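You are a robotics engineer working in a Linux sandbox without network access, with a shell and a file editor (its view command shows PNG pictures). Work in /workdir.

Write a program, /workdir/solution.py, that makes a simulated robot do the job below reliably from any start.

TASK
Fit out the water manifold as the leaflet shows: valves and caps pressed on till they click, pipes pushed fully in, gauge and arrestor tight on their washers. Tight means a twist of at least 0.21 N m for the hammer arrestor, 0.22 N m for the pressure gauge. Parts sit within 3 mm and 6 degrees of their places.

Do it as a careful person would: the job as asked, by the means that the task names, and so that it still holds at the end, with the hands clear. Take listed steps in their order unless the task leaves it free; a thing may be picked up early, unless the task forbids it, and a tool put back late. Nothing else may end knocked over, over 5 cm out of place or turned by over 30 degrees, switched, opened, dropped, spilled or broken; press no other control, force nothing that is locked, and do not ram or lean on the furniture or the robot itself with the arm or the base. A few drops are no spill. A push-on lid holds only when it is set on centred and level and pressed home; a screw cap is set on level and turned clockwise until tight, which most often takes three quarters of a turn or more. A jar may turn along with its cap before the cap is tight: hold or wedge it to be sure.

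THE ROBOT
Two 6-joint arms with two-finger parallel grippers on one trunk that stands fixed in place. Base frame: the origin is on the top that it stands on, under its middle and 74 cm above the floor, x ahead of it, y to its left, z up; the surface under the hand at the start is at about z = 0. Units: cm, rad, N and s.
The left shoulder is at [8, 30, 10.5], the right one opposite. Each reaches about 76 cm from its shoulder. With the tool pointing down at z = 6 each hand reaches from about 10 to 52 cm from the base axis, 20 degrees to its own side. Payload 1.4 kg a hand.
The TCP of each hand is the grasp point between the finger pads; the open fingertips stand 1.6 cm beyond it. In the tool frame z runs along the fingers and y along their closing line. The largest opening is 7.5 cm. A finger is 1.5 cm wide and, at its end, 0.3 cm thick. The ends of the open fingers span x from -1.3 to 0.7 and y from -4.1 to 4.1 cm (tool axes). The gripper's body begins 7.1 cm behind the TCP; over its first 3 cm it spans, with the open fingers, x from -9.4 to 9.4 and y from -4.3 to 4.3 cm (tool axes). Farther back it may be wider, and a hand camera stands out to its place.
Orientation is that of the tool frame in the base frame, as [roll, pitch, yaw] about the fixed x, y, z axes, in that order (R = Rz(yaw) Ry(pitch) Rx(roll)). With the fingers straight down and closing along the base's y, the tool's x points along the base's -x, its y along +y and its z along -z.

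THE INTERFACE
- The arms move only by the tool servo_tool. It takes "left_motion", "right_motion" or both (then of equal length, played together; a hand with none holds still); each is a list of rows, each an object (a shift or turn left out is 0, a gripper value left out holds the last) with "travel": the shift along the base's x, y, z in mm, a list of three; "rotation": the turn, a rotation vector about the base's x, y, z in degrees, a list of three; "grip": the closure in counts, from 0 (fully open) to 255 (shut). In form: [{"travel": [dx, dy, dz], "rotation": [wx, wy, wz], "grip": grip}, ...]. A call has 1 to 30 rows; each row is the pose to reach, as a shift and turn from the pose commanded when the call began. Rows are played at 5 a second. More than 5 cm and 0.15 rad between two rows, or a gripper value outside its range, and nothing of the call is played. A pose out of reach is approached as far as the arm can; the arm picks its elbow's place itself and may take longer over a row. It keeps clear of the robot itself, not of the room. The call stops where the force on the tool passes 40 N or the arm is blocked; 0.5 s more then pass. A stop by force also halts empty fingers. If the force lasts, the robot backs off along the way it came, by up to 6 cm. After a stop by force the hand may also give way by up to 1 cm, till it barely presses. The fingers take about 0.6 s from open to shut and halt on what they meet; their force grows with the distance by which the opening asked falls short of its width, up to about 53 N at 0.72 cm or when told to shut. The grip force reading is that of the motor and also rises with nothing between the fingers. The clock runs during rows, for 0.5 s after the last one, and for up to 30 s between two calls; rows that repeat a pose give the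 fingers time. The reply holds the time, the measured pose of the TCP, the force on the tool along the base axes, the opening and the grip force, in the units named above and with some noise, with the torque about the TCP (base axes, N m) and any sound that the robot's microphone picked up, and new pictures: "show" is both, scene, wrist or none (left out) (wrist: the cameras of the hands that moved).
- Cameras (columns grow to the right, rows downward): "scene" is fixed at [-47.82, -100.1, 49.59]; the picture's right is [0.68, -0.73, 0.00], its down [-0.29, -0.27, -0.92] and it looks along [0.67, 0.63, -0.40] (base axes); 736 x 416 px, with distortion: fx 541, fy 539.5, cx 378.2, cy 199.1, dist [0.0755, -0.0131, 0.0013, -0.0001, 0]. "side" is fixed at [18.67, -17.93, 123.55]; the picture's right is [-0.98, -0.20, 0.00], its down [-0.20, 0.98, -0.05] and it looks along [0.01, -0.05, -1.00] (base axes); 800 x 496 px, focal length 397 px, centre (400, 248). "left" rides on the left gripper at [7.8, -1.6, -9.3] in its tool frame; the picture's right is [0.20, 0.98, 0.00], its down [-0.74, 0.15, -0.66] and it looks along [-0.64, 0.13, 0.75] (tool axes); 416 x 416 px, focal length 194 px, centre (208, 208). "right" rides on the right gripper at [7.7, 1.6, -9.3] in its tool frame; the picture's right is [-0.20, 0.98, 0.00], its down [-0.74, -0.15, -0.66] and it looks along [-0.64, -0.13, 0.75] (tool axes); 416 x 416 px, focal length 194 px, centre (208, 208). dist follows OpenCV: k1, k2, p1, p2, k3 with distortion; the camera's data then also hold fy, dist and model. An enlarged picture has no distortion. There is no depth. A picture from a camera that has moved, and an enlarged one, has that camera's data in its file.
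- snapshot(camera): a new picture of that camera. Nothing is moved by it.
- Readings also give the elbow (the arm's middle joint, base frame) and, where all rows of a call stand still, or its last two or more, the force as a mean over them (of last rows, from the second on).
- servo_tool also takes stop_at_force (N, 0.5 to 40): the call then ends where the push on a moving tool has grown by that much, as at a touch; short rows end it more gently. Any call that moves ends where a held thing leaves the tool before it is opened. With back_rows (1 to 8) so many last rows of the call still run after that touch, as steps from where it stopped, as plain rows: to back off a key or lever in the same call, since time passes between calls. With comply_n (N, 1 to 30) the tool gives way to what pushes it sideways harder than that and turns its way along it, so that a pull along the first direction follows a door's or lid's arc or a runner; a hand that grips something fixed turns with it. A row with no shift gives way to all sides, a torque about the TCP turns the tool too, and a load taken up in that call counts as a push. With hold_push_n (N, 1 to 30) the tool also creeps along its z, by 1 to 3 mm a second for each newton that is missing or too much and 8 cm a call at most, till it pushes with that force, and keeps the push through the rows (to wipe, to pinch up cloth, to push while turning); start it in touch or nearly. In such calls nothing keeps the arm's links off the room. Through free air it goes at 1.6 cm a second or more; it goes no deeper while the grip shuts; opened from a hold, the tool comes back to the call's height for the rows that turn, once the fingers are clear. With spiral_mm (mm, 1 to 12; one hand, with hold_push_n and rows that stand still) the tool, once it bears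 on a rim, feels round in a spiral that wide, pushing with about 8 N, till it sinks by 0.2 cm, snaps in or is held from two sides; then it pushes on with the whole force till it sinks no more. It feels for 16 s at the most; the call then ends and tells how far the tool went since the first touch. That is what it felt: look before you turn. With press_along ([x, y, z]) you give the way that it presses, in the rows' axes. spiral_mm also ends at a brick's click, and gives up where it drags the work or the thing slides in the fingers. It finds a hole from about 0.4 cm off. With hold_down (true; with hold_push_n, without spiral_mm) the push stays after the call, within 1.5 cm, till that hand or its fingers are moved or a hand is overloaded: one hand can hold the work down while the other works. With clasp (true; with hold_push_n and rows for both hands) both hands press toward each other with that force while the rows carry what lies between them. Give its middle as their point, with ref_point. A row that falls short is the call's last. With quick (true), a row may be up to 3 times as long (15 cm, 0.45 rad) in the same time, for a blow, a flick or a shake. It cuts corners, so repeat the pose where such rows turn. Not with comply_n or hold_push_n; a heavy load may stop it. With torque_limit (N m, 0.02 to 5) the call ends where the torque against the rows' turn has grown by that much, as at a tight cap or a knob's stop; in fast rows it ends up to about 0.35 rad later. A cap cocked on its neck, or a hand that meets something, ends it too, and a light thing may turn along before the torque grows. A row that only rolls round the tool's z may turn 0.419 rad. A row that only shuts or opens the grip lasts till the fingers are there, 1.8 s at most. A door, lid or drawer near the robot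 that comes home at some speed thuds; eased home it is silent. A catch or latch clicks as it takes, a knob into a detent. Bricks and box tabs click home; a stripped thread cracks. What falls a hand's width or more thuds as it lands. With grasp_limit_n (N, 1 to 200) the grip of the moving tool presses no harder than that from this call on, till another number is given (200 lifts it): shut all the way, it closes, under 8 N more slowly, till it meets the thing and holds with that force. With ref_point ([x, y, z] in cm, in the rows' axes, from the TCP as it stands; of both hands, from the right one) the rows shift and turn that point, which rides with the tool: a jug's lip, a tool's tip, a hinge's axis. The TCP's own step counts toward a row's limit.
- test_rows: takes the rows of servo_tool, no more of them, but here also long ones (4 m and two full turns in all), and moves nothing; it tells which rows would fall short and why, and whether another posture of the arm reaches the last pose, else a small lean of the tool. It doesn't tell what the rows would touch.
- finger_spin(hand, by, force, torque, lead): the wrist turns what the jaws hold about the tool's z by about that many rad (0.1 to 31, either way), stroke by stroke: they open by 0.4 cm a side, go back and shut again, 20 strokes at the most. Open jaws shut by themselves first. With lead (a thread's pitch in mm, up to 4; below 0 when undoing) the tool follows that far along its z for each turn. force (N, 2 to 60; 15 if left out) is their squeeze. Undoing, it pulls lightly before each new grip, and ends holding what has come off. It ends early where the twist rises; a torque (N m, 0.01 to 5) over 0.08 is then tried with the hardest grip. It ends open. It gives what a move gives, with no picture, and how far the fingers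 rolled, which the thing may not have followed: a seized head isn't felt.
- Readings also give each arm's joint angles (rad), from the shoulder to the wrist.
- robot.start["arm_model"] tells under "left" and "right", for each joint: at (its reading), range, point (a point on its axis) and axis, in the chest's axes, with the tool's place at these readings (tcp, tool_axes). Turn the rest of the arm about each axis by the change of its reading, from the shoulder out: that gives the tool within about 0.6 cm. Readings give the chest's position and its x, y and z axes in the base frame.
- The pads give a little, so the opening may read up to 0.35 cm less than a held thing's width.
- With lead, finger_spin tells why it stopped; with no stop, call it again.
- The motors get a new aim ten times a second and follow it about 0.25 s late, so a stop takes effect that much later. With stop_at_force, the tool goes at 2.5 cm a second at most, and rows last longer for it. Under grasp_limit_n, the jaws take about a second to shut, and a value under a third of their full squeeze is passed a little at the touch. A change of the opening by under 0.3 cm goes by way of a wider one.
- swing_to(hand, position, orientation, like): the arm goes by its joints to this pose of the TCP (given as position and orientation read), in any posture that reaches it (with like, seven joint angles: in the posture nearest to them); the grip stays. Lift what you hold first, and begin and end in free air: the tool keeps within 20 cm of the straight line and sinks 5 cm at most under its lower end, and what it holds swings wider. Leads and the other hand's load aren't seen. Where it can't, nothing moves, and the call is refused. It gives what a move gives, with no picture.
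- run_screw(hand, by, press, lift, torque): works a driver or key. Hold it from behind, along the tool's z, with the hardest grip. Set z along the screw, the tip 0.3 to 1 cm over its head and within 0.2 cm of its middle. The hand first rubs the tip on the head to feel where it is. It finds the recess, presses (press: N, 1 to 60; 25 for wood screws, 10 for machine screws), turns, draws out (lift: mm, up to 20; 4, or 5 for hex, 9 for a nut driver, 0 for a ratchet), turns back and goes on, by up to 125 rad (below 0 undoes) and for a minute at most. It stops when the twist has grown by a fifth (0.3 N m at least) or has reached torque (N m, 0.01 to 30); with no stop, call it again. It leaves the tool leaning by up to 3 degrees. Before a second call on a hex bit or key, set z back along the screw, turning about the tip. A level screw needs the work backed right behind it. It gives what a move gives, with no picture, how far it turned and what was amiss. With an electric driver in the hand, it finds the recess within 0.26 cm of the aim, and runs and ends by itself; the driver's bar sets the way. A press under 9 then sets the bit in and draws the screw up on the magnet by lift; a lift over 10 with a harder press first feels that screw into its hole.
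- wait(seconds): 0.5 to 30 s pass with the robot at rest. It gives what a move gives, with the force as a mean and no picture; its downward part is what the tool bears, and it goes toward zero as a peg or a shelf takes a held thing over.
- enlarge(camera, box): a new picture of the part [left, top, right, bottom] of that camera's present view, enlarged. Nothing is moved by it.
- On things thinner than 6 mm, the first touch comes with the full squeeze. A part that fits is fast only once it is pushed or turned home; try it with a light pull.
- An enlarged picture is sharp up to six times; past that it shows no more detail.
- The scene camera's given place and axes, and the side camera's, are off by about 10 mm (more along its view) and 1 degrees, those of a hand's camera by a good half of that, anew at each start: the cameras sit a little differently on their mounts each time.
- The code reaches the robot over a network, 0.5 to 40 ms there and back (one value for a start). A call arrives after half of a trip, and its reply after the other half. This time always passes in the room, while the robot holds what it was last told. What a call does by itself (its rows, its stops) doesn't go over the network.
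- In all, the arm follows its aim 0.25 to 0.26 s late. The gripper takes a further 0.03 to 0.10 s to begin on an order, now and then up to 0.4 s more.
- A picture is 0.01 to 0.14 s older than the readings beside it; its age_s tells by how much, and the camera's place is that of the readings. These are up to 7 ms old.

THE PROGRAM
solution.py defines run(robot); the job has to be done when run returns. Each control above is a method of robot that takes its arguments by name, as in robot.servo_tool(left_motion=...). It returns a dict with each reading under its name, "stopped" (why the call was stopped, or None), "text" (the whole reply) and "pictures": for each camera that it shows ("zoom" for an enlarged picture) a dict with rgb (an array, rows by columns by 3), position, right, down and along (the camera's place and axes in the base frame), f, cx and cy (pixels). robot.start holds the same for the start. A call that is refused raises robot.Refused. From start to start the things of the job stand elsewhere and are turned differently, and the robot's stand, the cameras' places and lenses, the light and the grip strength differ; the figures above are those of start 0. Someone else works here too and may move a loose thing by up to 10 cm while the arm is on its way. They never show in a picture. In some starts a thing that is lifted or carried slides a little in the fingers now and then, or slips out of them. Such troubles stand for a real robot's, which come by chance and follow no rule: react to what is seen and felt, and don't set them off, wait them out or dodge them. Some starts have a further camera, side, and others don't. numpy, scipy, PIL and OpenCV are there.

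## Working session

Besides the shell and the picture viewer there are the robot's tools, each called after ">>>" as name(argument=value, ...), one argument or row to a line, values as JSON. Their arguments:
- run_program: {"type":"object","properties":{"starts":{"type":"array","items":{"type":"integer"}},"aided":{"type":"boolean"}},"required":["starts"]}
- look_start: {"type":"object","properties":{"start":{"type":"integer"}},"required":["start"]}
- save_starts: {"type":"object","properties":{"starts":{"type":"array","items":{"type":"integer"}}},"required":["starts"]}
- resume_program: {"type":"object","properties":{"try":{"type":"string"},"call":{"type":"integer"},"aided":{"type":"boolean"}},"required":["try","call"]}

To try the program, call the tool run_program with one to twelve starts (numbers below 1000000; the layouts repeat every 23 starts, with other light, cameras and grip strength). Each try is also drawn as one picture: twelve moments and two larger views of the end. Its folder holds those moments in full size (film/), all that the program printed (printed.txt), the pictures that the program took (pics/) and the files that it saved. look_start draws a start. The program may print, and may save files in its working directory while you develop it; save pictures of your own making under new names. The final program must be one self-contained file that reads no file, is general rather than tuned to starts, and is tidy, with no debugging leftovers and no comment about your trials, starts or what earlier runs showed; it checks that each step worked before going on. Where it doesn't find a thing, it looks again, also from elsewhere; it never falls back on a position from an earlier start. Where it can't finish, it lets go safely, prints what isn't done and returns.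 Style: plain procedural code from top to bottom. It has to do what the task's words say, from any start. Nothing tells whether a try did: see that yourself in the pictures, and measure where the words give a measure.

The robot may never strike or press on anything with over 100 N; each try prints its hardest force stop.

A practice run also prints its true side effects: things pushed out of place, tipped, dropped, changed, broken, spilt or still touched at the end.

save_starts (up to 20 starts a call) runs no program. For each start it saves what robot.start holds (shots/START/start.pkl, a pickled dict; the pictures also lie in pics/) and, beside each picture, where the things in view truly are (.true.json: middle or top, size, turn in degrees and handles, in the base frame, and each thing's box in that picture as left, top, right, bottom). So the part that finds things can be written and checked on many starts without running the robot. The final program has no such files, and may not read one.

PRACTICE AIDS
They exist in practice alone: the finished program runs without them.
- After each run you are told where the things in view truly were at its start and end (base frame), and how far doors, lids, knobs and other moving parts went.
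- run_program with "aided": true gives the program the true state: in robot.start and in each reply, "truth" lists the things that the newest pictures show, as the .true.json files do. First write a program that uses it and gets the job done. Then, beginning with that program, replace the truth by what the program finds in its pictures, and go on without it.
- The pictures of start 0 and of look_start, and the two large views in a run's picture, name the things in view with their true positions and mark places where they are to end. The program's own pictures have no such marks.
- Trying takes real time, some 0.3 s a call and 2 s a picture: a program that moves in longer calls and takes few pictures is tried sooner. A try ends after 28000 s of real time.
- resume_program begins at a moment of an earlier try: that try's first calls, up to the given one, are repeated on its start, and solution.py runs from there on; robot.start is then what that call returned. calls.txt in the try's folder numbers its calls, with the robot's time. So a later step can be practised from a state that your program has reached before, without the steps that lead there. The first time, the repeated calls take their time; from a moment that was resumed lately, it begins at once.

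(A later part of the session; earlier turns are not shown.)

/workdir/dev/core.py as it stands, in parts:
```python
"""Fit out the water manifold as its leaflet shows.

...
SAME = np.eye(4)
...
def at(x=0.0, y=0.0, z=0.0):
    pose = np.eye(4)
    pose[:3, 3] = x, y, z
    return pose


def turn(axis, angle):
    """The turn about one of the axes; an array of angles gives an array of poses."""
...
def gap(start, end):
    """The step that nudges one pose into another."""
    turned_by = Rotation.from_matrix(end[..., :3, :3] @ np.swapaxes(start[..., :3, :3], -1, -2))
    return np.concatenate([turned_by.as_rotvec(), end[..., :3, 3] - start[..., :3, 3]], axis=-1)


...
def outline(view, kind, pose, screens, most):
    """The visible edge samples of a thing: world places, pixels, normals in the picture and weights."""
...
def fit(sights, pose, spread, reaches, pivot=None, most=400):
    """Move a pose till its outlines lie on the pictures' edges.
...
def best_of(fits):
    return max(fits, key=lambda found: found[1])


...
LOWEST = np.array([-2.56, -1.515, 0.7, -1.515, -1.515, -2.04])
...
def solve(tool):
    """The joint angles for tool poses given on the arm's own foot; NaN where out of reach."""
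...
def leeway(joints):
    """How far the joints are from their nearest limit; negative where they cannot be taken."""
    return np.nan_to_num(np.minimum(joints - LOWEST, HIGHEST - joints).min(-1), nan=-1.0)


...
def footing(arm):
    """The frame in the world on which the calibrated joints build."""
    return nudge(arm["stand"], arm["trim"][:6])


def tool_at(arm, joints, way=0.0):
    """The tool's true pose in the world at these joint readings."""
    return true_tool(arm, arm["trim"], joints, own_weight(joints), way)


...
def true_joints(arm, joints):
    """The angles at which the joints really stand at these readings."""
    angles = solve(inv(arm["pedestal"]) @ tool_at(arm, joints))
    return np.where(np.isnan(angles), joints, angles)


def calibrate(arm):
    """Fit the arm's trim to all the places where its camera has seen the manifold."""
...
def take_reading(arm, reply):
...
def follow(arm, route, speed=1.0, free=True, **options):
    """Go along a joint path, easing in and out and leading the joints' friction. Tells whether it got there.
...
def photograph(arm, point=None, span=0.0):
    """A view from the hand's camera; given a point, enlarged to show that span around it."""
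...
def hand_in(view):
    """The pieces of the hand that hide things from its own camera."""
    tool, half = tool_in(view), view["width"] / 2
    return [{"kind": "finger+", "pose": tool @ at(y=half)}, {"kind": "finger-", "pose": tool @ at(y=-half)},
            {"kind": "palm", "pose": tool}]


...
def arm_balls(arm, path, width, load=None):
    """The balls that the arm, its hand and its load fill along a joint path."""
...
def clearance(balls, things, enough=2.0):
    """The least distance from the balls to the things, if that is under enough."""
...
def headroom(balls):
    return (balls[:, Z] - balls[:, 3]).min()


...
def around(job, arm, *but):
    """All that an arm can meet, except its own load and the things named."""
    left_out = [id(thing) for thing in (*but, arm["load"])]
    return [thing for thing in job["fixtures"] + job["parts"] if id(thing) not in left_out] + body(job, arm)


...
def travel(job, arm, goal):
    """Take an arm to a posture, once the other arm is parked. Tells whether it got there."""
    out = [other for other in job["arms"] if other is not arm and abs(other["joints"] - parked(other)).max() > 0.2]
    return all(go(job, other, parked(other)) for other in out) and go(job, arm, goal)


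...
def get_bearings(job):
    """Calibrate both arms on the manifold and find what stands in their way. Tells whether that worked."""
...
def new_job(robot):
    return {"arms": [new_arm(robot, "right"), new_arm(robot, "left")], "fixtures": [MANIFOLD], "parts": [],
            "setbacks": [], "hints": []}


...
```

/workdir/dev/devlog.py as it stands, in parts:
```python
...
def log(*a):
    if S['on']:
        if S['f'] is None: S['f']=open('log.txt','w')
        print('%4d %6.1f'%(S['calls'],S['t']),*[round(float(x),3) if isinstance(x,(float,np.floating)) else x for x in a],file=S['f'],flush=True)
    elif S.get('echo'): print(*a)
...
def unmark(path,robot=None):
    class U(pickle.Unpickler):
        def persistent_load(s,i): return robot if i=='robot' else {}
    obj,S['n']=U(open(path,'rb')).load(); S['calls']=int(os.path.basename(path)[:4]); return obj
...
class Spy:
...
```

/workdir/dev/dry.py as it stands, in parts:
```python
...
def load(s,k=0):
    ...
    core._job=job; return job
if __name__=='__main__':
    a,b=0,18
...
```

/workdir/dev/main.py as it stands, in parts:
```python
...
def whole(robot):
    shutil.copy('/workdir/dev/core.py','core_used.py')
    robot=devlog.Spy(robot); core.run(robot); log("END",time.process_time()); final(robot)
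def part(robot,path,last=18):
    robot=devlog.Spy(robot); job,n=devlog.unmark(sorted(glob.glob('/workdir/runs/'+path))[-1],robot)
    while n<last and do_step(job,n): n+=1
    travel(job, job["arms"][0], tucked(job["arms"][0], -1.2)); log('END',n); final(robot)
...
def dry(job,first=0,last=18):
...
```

View /workdir/v/a.png

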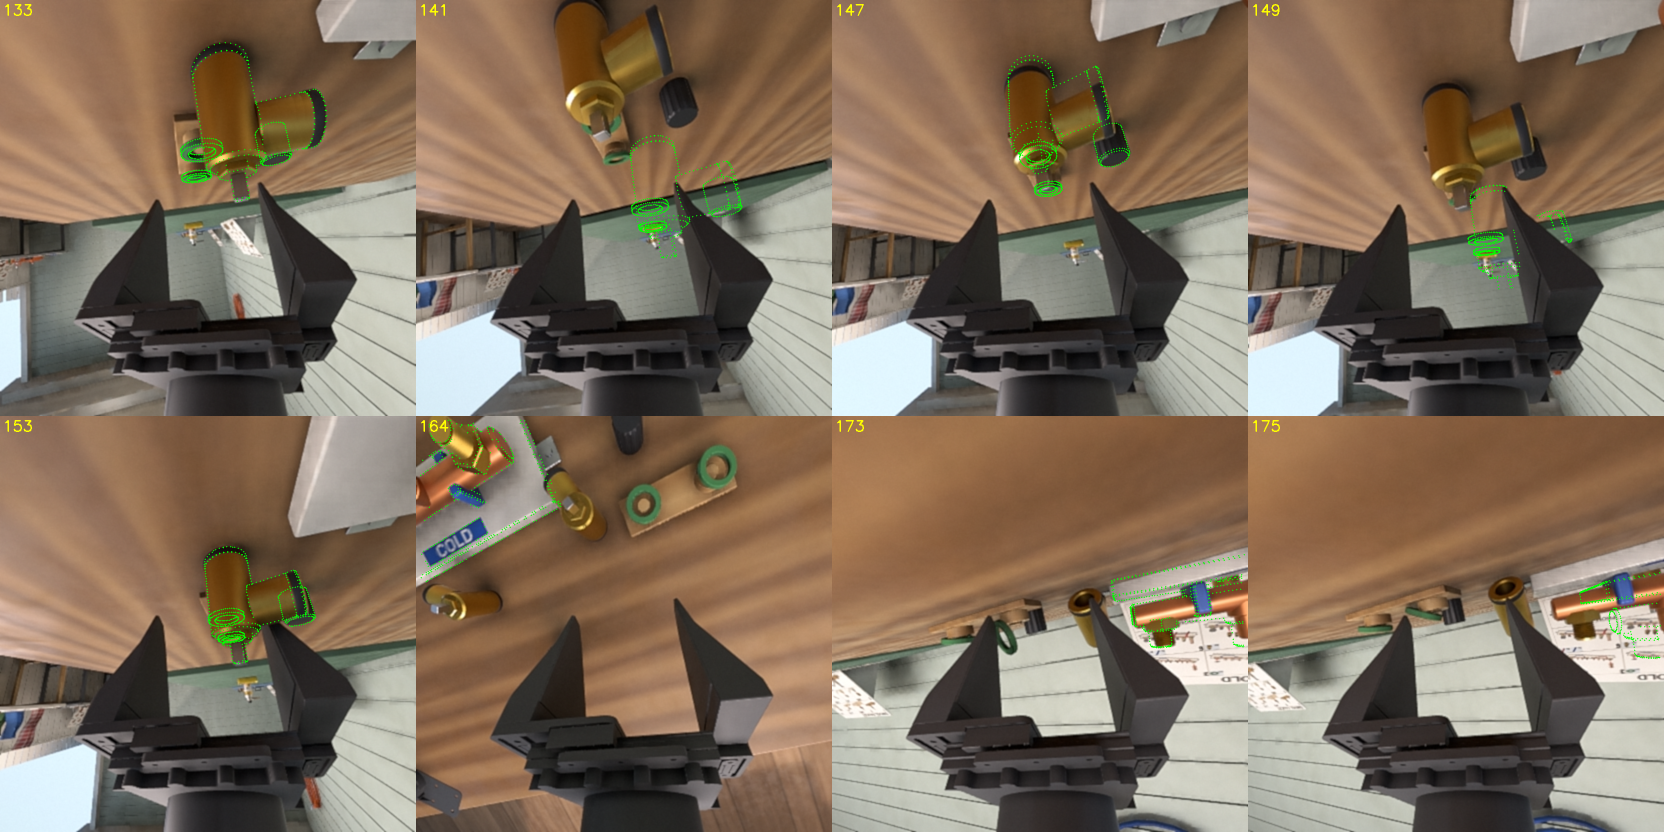

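```bash
cd /workdir; cat > solution.py <<'EOF'
import sys
sys.path.insert(0,'/workdir/dev')
import main,core,devlog
from core import *
def run(robot):
    robot=devlog.Spy(robot); job=new_job(robot); assert get_bearings(job)
    arm=[a for a in job['arms'] if a['name']=='right'][0]; rng=np.random.default_rng(0)
    log('E',gap(arm['pedestal'],footing(arm))[3:]@footing(arm)[:3,:3])
    J3=(1.2,1.0,0.9,0.8,0.72,0.64,0.56,0.48,0.8); core.LOWEST[2]=0.32; n=0
    for k in range(3000):
        q=np.r_[rng.uniform(-.8,.8),rng.uniform(.3,.6),1.2,rng.uniform(.6,1.2),rng.uniform(-.8,.8),rng.uniform(-2,2)]
        Q=np.array([q+np.array([0,.5,-1,.5,0,0])*(1.2-j) for j in J3])
        v=dict(rgb=np.zeros((416,1)),f=194,centre=np.array([208,208.]),camera=arm['camera'],width=7,eye=tool_at(arm,Q[-2])@arm['camera'])
        if leeway(Q).min()<.03 or len(outline(v,'manifold',SAME,hand_in(v),700)[0])<690: continue
        b=arm_balls(arm,Q,7)
        if clearance(b,around(job,arm),6)<6 or headroom(b)<15 or not travel(job,arm,Q[0]): continue
        for q in Q:
            follow(arm,[q]); o=[]
            for w in (0,3):
                if w: take_reading(arm,robot.wait(seconds=w))
                v=photograph(arm); S=[(v,'manifold',SAME,hand_in(v))]
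                p,s,_=best_of(fit(S,at(*rng.normal(0,1.5,3)*(i>0)),np.repeat([.005,2],3),(20,12,8,5,3),None,200) for i in range(10))
                o+=[s,gap(v['eye'],inv(p)@v['eye'])[3:]]
            log('J',arm['joints'],*o)
        n+=1
        if n==3: break
EOF
```

```text
(no output)
```

>>> run_program(
  starts=[32,26,45],
)

```text
start 32: the program ran to its end; ended at 112 s after 91 calls; force stops 0; side effects: none; picture: runs/027_start32/film.png
truly, at the start (base frame, cm): red tee handle middle [26.5, 3.6, 0.9], turned 159.0 degrees; red pipe middle [19.5, 9.4, 0.8], turned -30.0 degrees; red tee handle middle [26.6, 14.9, 0.9], turned 60.0 degrees; red pipe middle [13.4, 0.0, 1.8], turned -45.0 degrees; blue tee handle middle [39.5, -8.4, 0.9], turned -154.0 degrees; blue pipe middle [10.6, 2.8, 1.8], turned -45.0 degrees; blue tee handle middle [30.1, 19.5, 0.9], turned -68.0 degrees; blue pipe middle [8.2, -12.8, 0.8], turned -27.0 degrees; fiber washer middle [59.7, -51.2, 1.8], turned -45.0 degrees; fiber washer middle [64.4, -55.9, 1.7], turned -45.0 degrees; stop valve middle [43.7, -36.4, 3.4], turned -175.0 degrees; stop valve middle [56.9, -45.8, 3.4], turned 150.0 degrees; stop valve middle [46.2, -11.5, 3.4], turned 59.0 degrees; stop valve middle [57.4, -20.4, 3.4], turned -157.0 degrees; blanking cap middle [42.2, -48.5, 1.4], turned -87.0 degrees; blanking cap middle [64.9, -47.4, 1.4], turned -40.0 degrees
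truly, at the end (base frame, cm): red tee handle middle [26.5, 3.6, 0.9], turned 159.0 degrees; red pipe middle [19.5, 9.4, 0.8], turned -30.0 degrees; red tee handle middle [26.6, 14.9, 0.9], turned 60.0 degrees; red pipe middle [13.4, 0.0, 1.8], turned -45.0 degrees; blue tee handle middle [39.5, -8.4, 0.9], turned -154.0 degrees; blue pipe middle [10.6, 2.8, 1.8], turned -45.0 degrees; blue tee handle middle [30.1, 19.5, 0.9], turned -68.0 degrees; blue pipe middle [8.2, -12.8, 0.8], turned -27.0 degrees; fiber washer middle [59.7, -51.2, 1.8], turned -45.0 degrees; fiber washer middle [64.4, -55.9, 1.7], turned -45.0 degrees; stop valve middle [43.7, -36.4, 3.4], turned -175.0 degrees; stop valve middle [56.9, -45.8, 3.4], turned 150.0 degrees; stop valve middle [46.2, -11.5, 3.4], turned 59.0 degrees; stop valve middle [57.4, -20.4, 3.4], turned -157.0 degrees; blanking cap middle [42.2, -48.5, 1.4], turned -87.0 degrees; blanking cap middle [64.9, -47.4, 1.4], turned -40.0 degrees

start 26: the program ran to its end; ended at 114 s after 120 calls; force stops 0; side effects: none; picture: runs/027_start26/film.png
truly, at the start (base frame, cm): red tee handle middle [37.7, -14.8, 0.9], turned 174.0 degrees; red pipe middle [32.5, 18.3, 0.8], turned -92.0 degrees; red tee handle middle [50.1, -30.1, 0.9], turned 39.0 degrees; red pipe middle [24.5, 5.5, 1.8], turned -90.0 degrees; blue tee handle middle [16.2, -20.1, 0.9], turned -95.0 degrees; blue pipe middle [35.1, 4.1, 0.8], turned -91.0 degrees; blue tee handle middle [22.9, -23.3, 0.9], turned -157.0 degrees; blue pipe middle [25.7, -3.0, 0.8], turned 102.0 degrees; fiber washer middle [21.0, -63.6, 1.8], turned -93.0 degrees; fiber washer middle [20.7, -69.5, 1.8], turned -93.0 degrees; stop valve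 middle [31.5, -60.8, 3.4], turned 168.0 degrees; stop valve middle [22.0, -46.2, 3.4], turned 122.0 degrees; stop valve middle [14.8, -64.4, 3.4], turned 30.0 degrees; stop valve middle [37.9, -71.5, 3.4], turned -138.0 degrees; blanking cap middle [37.4, -36.1, 1.4], turned -149.0 degrees; blanking cap middle [49.6, -59.6, 1.4], turned -123.0 degrees
truly, at the end (base frame, cm): red tee handle middle [37.7, -14.8, 0.9], turned 174.0 degrees; red pipe middle [32.5, 18.3, 0.8], turned -92.0 degrees; red tee handle middle [50.1, -30.1, 0.9], turned 39.0 degrees; red pipe middle [24.5, 5.5, 1.8], turned -90.0 degrees; blue tee handle middle [16.2, -20.1, 0.9], turned -95.0 degrees; blue pipe middle [35.1, 4.1, 0.8], turned -91.0 degrees; blue tee handle middle [22.9, -23.3, 0.9], turned -157.0 degrees; blue pipe middle [25.7, -3.0, 0.8], turned 102.0 degrees; fiber washer middle [21.0, -63.6, 1.8], turned -93.0 degrees; fiber washer middle [20.7, -69.5, 1.8], turned -93.0 degrees; stop valve middle [31.5, -60.8, 3.4], turned 168.0 degrees; stop valve middle [22.0, -46.2, 3.4], turned 122.0 degrees; stop valve middle [14.8, -64.4, 3.4], turned 30.0 degrees; stop valve middle [37.9, -71.5, 3.4], turned -138.0 degrees; blanking cap middle [37.4, -36.1, 1.4], turned -149.0 degrees; blanking cap middle [49.6, -59.6, 1.4], turned -123.0 degrees

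start 45: the program ran to its end; ended at 112 s after 137 calls; force stops 0; side effects: none; picture: runs/027_start45/film.png
truly, at the start (base frame, cm): red tee handle middle [10.8, -2.3, 0.9], turned -102.0 degrees; red pipe middle [14.0, 6.3, 0.8], turned -63.0 degrees; red tee handle middle [27.2, 23.2, 0.9], turned 50.0 degrees; red pipe middle [25.6, 5.4, 1.8], turned -90.0 degrees; blue tee handle middle [22.3, -6.8, 0.9], turned 173.0 degrees; blue pipe middle [36.7, 6.4, 0.8], turned -124.0 degrees; blue tee handle middle [13.3, -7.5, 0.9], turned 12.0 degrees; blue pipe middle [34.7, -1.8, 0.8], turned -82.0 degrees; fiber washer middle [21.0, -63.4, 1.8], turned -90.0 degrees; fiber washer middle [21.0, -69.6, 1.8], turned -90.0 degrees; stop valve middle [28.2, -72.9, 3.4], turned -55.0 degrees; stop valve middle [43.4, -57.8, 3.4], turned -50.0 degrees; stop valve middle [7.1, -51.4, 3.4], turned 52.0 degrees; stop valve middle [38.4, -46.2, 3.4], turned 113.0 degrees; blanking cap middle [26.9, -59.0, 1.4], turned 170.0 degrees; blanking cap middle [63.9, -56.8, 1.4], turned 58.0 degrees
truly, at the end (base frame, cm): red tee handle middle [10.8, -2.3, 0.9], turned -102.0 degrees; red pipe middle [14.0, 6.3, 0.8], turned -63.0 degrees; red tee handle middle [27.2, 23.2, 0.9], turned 50.0 degrees; red pipe middle [25.6, 5.4, 1.8], turned -90.0 degrees; blue tee handle middle [22.3, -6.8, 0.9], turned 173.0 degrees; blue pipe middle [36.7, 6.4, 0.8], turned -124.0 degrees; blue tee handle middle [13.3, -7.5, 0.9], turned 12.0 degrees; blue pipe middle [34.7, -1.8, 0.8], turned -82.0 degrees; fiber washer middle [21.0, -63.4, 1.8], turned -90.0 degrees; fiber washer middle [21.0, -69.6, 1.8], turned -90.0 degrees; stop valve middle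 [28.2, -72.9, 3.4], turned -55.0 degrees; stop valve middle [43.4, -57.8, 3.4], turned -50.0 degrees; stop valve middle [7.1, -51.4, 3.4], turned 52.0 degrees; stop valve middle [38.4, -46.2, 3.4], turned 113.0 degrees; blanking cap middle [26.9, -59.0, 1.4], turned 170.0 degrees; blanking cap middle [63.9, -56.8, 1.4], turned 58.0 degrees
```

```bash
cd /workdir; for s in 32 26 45; do dev/lg $s | grep -E " (E|J|>>) "; done
```

```text
 91 111.6 E [-1.29 1.7 0.59]
 120 114.2 E [1.78 -0.08 -0.48]
 137 111.5 E [-1.57 1.02 0.39]
```

```bash
cd /workdir; cat > dev/sing.py <<'EOF'
import sys
sys.path.insert(0,'/workdir/dev')
import main,core,devlog
from core import *
J3=(1.2,1.0,0.9,0.8,0.72,0.64,0.56,0.48,0.8); core.LOWEST[2]=0.32
def series(job,arm):
    rng=np.random.default_rng(0); out=[]
    for k in range(2000):
        q=np.r_[rng.uniform(-.8,.8),rng.uniform(.2,.6),1.2,rng.uniform(.6,1.14),rng.uniform(-.8,.8),rng.uniform(-2,2)]
        Q=np.array([q+np.array([0,.5,-1,.5,0,0])*(1.2-j) for j in J3])
        v=dict(rgb=np.zeros((416,1)),f=194,centre=np.array([208,208.]),camera=arm['camera'],width=7,eye=tool_at(arm,Q[-2])@arm['camera'])
        if leeway(Q).min()<.01 or len(outline(v,'manifold',SAME,hand_in(v),700)[0])<300: continue
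        b=arm_balls(arm,Q,7)
        if clearance(b,around(job,arm),4)<4 or headroom(b)<12: continue
        out.append(Q)
        if len(out)==4: break
    return out
def go(robot,path):
    import glob
    robot=devlog.Spy(robot); job,n=devlog.unmark(sorted(glob.glob('/workdir/runs/'+path))[0],robot)
    for a in job['arms']: a['first']=solve(inv(a['foot'])@at(39.8,29.5*a['side'],11.8)@turn(Y,np.pi)); calibrate(a)
    arm=[a for a in job['arms'] if a['name']=='right'][0]
    for Q in series(job,arm):
        if not travel(job,arm,Q[0]): continue
        for q in Q:
            follow(arm,[q]); o=[]
            for w in (0,3):
                if w: take_reading(arm,robot.wait(seconds=w))
                v=photograph(arm); S=[(v,'manifold',SAME,hand_in(v))]; rng=np.random.default_rng(0)
                p,s,_=best_of(fit(S,at(*rng.normal(0,1.5,3)*(i>0)),np.repeat([.003,2],3),(20,12,8,5,3),None,200) for i in range(10))
                o+=[s,gap(v['eye'],inv(p)@v['eye'])[3:]]
            log('J',arm['joints'],*o)
if __name__=='__main__':
    import dry
    for s in (32,26,45):
        job=dry.load('025_start%d'%s); arm=[a for a in job['arms'] if a['name']=='right'][0]; print(s,[Q[0] for Q in series(job,arm)])
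EOF
python dev/sing.py; for s in 32 26 45; do ls runs/025_start$s/marks/*_job.pkl | head -1; done; rm -rf runs/027_* runs/019_start{12,13,14,23,24,26,28,29,31,32,33} runs/021* runs/023* runs/024*
cat > solution.py <<'EOF'
import sys
sys.path.insert(0,'/workdir/dev')
import sing
def run(robot): sing.go(robot,'025_start32/marks/*_job.pkl')
EOF
```

```text
32 [array([-0.56,  0.38,  1.2 ,  1.03, -0.43, -1.79]), array([ 0.38,  0.48,  1.2 ,  1.1 , -0.62,  0.92]), array([0.73, 0.26, 1.2 , 1.13, 0.62, 1.29]), array([-0.03,  0.29,  1.2 ,  1.03,  0.68, -0.94])]
26 [array([0.66, 0.44, 1.2 , 0.99, 0.07, 1.74]), array([ 0.13,  0.28,  1.2 ,  1.04, -0.02,  1.95]), array([ 0.16,  0.46,  1.2 ,  1.09, -0.7 ,  1.34]), array([-0.68,  0.3 ,  1.2 ,  0.91, -0.17,  1.97])]
45 [array([0.66, 0.44, 1.2 , 0.99, 0.07, 1.74]), array([-0.68,  0.3 ,  1.2 ,  0.91, -0.17,  1.97]), array([-0.74,  0.28,  1.2 ,  1.11, -0.54,  1.41]), array([-0.03,  0.27,  1.2 ,  1.12,  0.64,  1.84])]
runs/025_start32/marks/0325_job.pkl
runs/025_start26/marks/0208_job.pkl
runs/025_start45/marks/0316_job.pkl
```

>>> resume_program(
  try="025_start32",
  call=325,
)

```text
start 32: the program ran to its end; ended at 406 s after 166 calls; force stops 0; side effects: none; picture: runs/028_start32/film.png
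truly, at the start (base frame, cm): red tee handle middle [26.5, 3.6, 0.9], turned 159.0 degrees; red pipe middle [19.5, 9.4, 0.8], turned -30.0 degrees; red tee handle middle [26.6, 14.9, 0.9], turned 60.0 degrees; red pipe middle [13.4, 0.0, 1.8], turned -45.0 degrees; blue tee handle middle [39.5, -8.4, 0.9], turned -154.0 degrees; blue pipe middle [10.6, 2.8, 1.8], turned -45.0 degrees; blue tee handle middle [30.1, 19.5, 0.9], turned -68.0 degrees; blue pipe middle [8.2, -12.8, 0.8], turned -27.0 degrees; fiber washer middle [59.7, -51.2, 1.8], turned -45.0 degrees; fiber washer middle [64.4, -55.9, 1.7], turned -45.0 degrees; stop valve middle [43.7, -36.4, 3.4], turned -175.0 degrees; stop valve middle [56.9, -45.8, 3.4], turned 150.0 degrees; stop valve middle [46.2, -11.5, 3.4], turned 59.0 degrees; stop valve middle [57.4, -20.4, 3.4], turned -157.0 degrees; blanking cap middle [42.2, -48.5, 1.4], turned -87.0 degrees; blanking cap middle [64.9, -47.4, 1.4], turned -40.0 degrees
truly, at the end (base frame, cm): red tee handle middle [26.5, 3.6, 0.9], turned 159.0 degrees; red pipe middle [19.5, 9.4, 0.8], turned -30.0 degrees; red tee handle middle [26.6, 14.9, 0.9], turned 60.0 degrees; red pipe middle [13.4, 0.0, 1.8], turned -45.0 degrees; blue tee handle middle [39.5, -8.4, 0.9], turned -154.0 degrees; blue pipe middle [10.6, 2.8, 1.8], turned -45.0 degrees; blue tee handle middle [30.1, 19.5, 0.9], turned -68.0 degrees; blue pipe middle [8.2, -12.8, 0.8], turned -27.0 degrees; fiber washer middle [59.7, -51.2, 1.8], turned -45.0 degrees; fiber washer middle [64.4, -55.9, 1.7], turned -45.0 degrees; stop valve middle [43.7, -36.4, 3.4], turned -175.0 degrees; stop valve middle [56.9, -45.8, 3.4], turned 150.0 degrees; stop valve middle [46.2, -11.5, 3.4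], turned 59.0 degrees; stop valve middle [57.4, -20.4, 3.4], turned -157.0 degrees; blanking cap middle [42.2, -48.5, 1.4], turned -87.0 degrees; blanking cap middle [64.9, -47.4, 1.4], turned -40.0 degrees
```

```bash
cd /workdir; dev/lg 32 | grep -E " (E|J|>>) " | cut -d' ' -f3-; sed -i 's/start32/start26/' solution.py
```

```text
203.5 J [-0.56 0.38 1.2 1.03 -0.43 -1.79] 0.414 [0.08 0.15 0.1] 0.398 [0.09 0.12 0.16]
208.9 J [-0.56 0.47 1.01 1.12 -0.43 -1.79] 0.304 [-0.16 0.13 0.3] 0.304 [-0.03 0.21 0.2]
214.4 J [-0.56 0.53 0.9 1.18 -0.43 -1.79] 0.315 [0.06 0.3 0.07] 0.319 [0.07 0.31 0.14]
219.9 J [-0.56 0.58 0.8 1.23 -0.43 -1.79] 0.308 [-0.01 0.31 0.06] 0.307 [0.02 0.3 -0.01]
225.3 J [-0.56 0.62 0.73 1.26 -0.43 -1.79] 0.299 [0.03 0.32 0.06] 0.307 [0.18 0.41 -0.1]
230.8 J [-0.56 0.66 0.65 1.31 -0.43 -1.79] 0.298 [0.15 0.55 -0.21] 0.306 [0.1 0.52 -0.15]
236.3 J [-0.56 0.72 0.51 1.38 -0.43 -1.79] 0.304 [-0.02 0.65 -0.16] 0.301 [0.08 0.66 -0.23]
241.7 J [-0.56 0.75 0.46 1.41 -0.43 -1.79] 0.322 [0.05 0.85 -0.41] 0.319 [0.08 0.86 -0.43]
247.3 J [-0.56 0.56 0.83 1.21 -0.43 -1.79] 0.228 [-0.65 2.33 -0.71] 0.28 [0.24 0.41 -0.12]
257.7 J [0.38 0.48 1.21 1.1 -0.62 0.92] 0.502 [-0.02 -0.03 0.12] 0.509 [-0.01 -0.03 0.13]
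263.2 J [0.37 0.59 0.99 1.21 -0.62 0.91] 0.492 [-0.04 0.28 0.09] 0.485 [-0.05 0.22 0.03]
268.6 J [0.38 0.63 0.91 1.25 -0.62 0.92] 0.457 [-0.1 0.3 0.23] 0.455 [-0.07 0.35 0.28]
274.0 J [0.38 0.68 0.81 1.29 -0.61 0.92] 0.428 [-0.13 0.32 0.18] 0.439 [-0.17 0.31 0.17]
279.4 J [0.38 0.72 0.72 1.34 -0.61 0.92] 0.435 [-0.23 0.24 0.01] 0.446 [-0.21 0.31 0.09]
284.8 J [0.38 0.77 0.64 1.38 -0.61 0.92] 0.407 [-0.24 0.39 0.15] 0.43 [-0.3 0.3 0.01]
290.2 J [0.37 0.81 0.55 1.43 -0.62 0.91] 0.449 [-0.41 0.42 -0.11] 0.442 [-0.41 0.47 -0.04]
295.6 J [0.38 0.83 0.5 1.46 -0.62 0.91] 0.437 [-0.56 0.43 -0.11] 0.431 [-0.52 0.62 0.11]
301.1 J [0.37 0.67 0.85 1.27 -0.62 0.92] 0.428 [-1.35 0.32 -1.22] 0.434 [-0.11 0.23 0.15]
309.6 J [0.73 0.27 1.18 1.14 0.62 1.29] 0.388 [0.11 0.2 0.41] 0.376 [0.1 0.17 0.38]
315.0 J [0.73 0.36 1. 1.22 0.63 1.29] 0.389 [0.02 0.16 0.37] 0.386 [0.04 0.15 0.36]
320.5 J [0.73 0.41 0.89 1.28 0.62 1.29] 0.378 [0.1 0.29 0.42] 0.387 [0.04 0.16 0.3]
325.9 J [0.73 0.45 0.82 1.32 0.63 1.29] 0.398 [-0.15 -0.11 0.16] 0.401 [-0.1 0.01 0.23]
331.2 J [0.73 0.5 0.72 1.36 0.62 1.29] 0.392 [0.02 0.19 0.32] 0.392 [-0.02 0.11 0.24]
336.6 J [0.73 0.55 0.62 1.42 0.63 1.29] 0.404 [-0.18 -0.16 -0.05] 0.412 [-0.17 -0.14 -0.03]
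342.0 J [0.73 0.58 0.57 1.45 0.62 1.29] 0.409 [-0.04 0.13 0.23] 0.407 [-0.03 0.14 0.26]
347.4 J [0.73 0.62 0.47 1.49 0.63 1.29] 0.4 [-0.21 -0.01 0.16] 0.385 [-0.17 0.03 0.22]
353.0 J [0.73 0.45 0.8 1.33 0.62 1.29] 0.389 [0.01 0.1 0.27] 0.397 [0.12 0.24 0.45]
362.5 J [-0.03 0.3 1.19 1.04 0.68 -0.94] 0.481 [-0.11 -0.05 0.35] 0.479 [-0.08 -0.06 0.29]
367.9 J [-0.03 0.39 1.01 1.12 0.68 -0.94] 0.484 [-0. -0. 0.04] 0.484 [0.02 0.01 0.14]
373.3 J [-0.03 0.45 0.88 1.19 0.68 -0.94] 0.491 [-0.16 -0. 0.02] 0.488 [-0.18 0.01 0.09]
378.8 J [-0.03 0.48 0.82 1.22 0.68 -0.94] 0.509 [-0.07 0.13 0.04] 0.516 [-0.11 0.15 0.11]
384.2 J [-0.03 0.55 0.69 1.29 0.68 -0.93] 0.516 [-0.26 0.13 -0.04] 0.531 [-0.22 0.12 -0.07]
389.5 J [-0.03 0.6 0.59 1.34 0.68 -0.94] 0.547 [-0.1 0.22 -0.11] 0.556 [-0.13 0.23 -0.11]
394.9 J [-0.03 0.6 0.6 1.33 0.68 -0.94] 0.558 [-0.2 0.16 -0.12] 0.56 [-0.2 0.15 -0.16]
400.3 J [-0.03 0.64 0.49 1.39 0.68 -0.94] 0.561 [-0.26 0.3 -0.2] 0.56 [-0.23 0.35 -0.17]
405.9 J [-0.03 0.49 0.84 1.22 0.68 -0.93] 0.449 [-0.52 0.38 -0.71] 0.488 [-0.11 -0.06 0.04]
```

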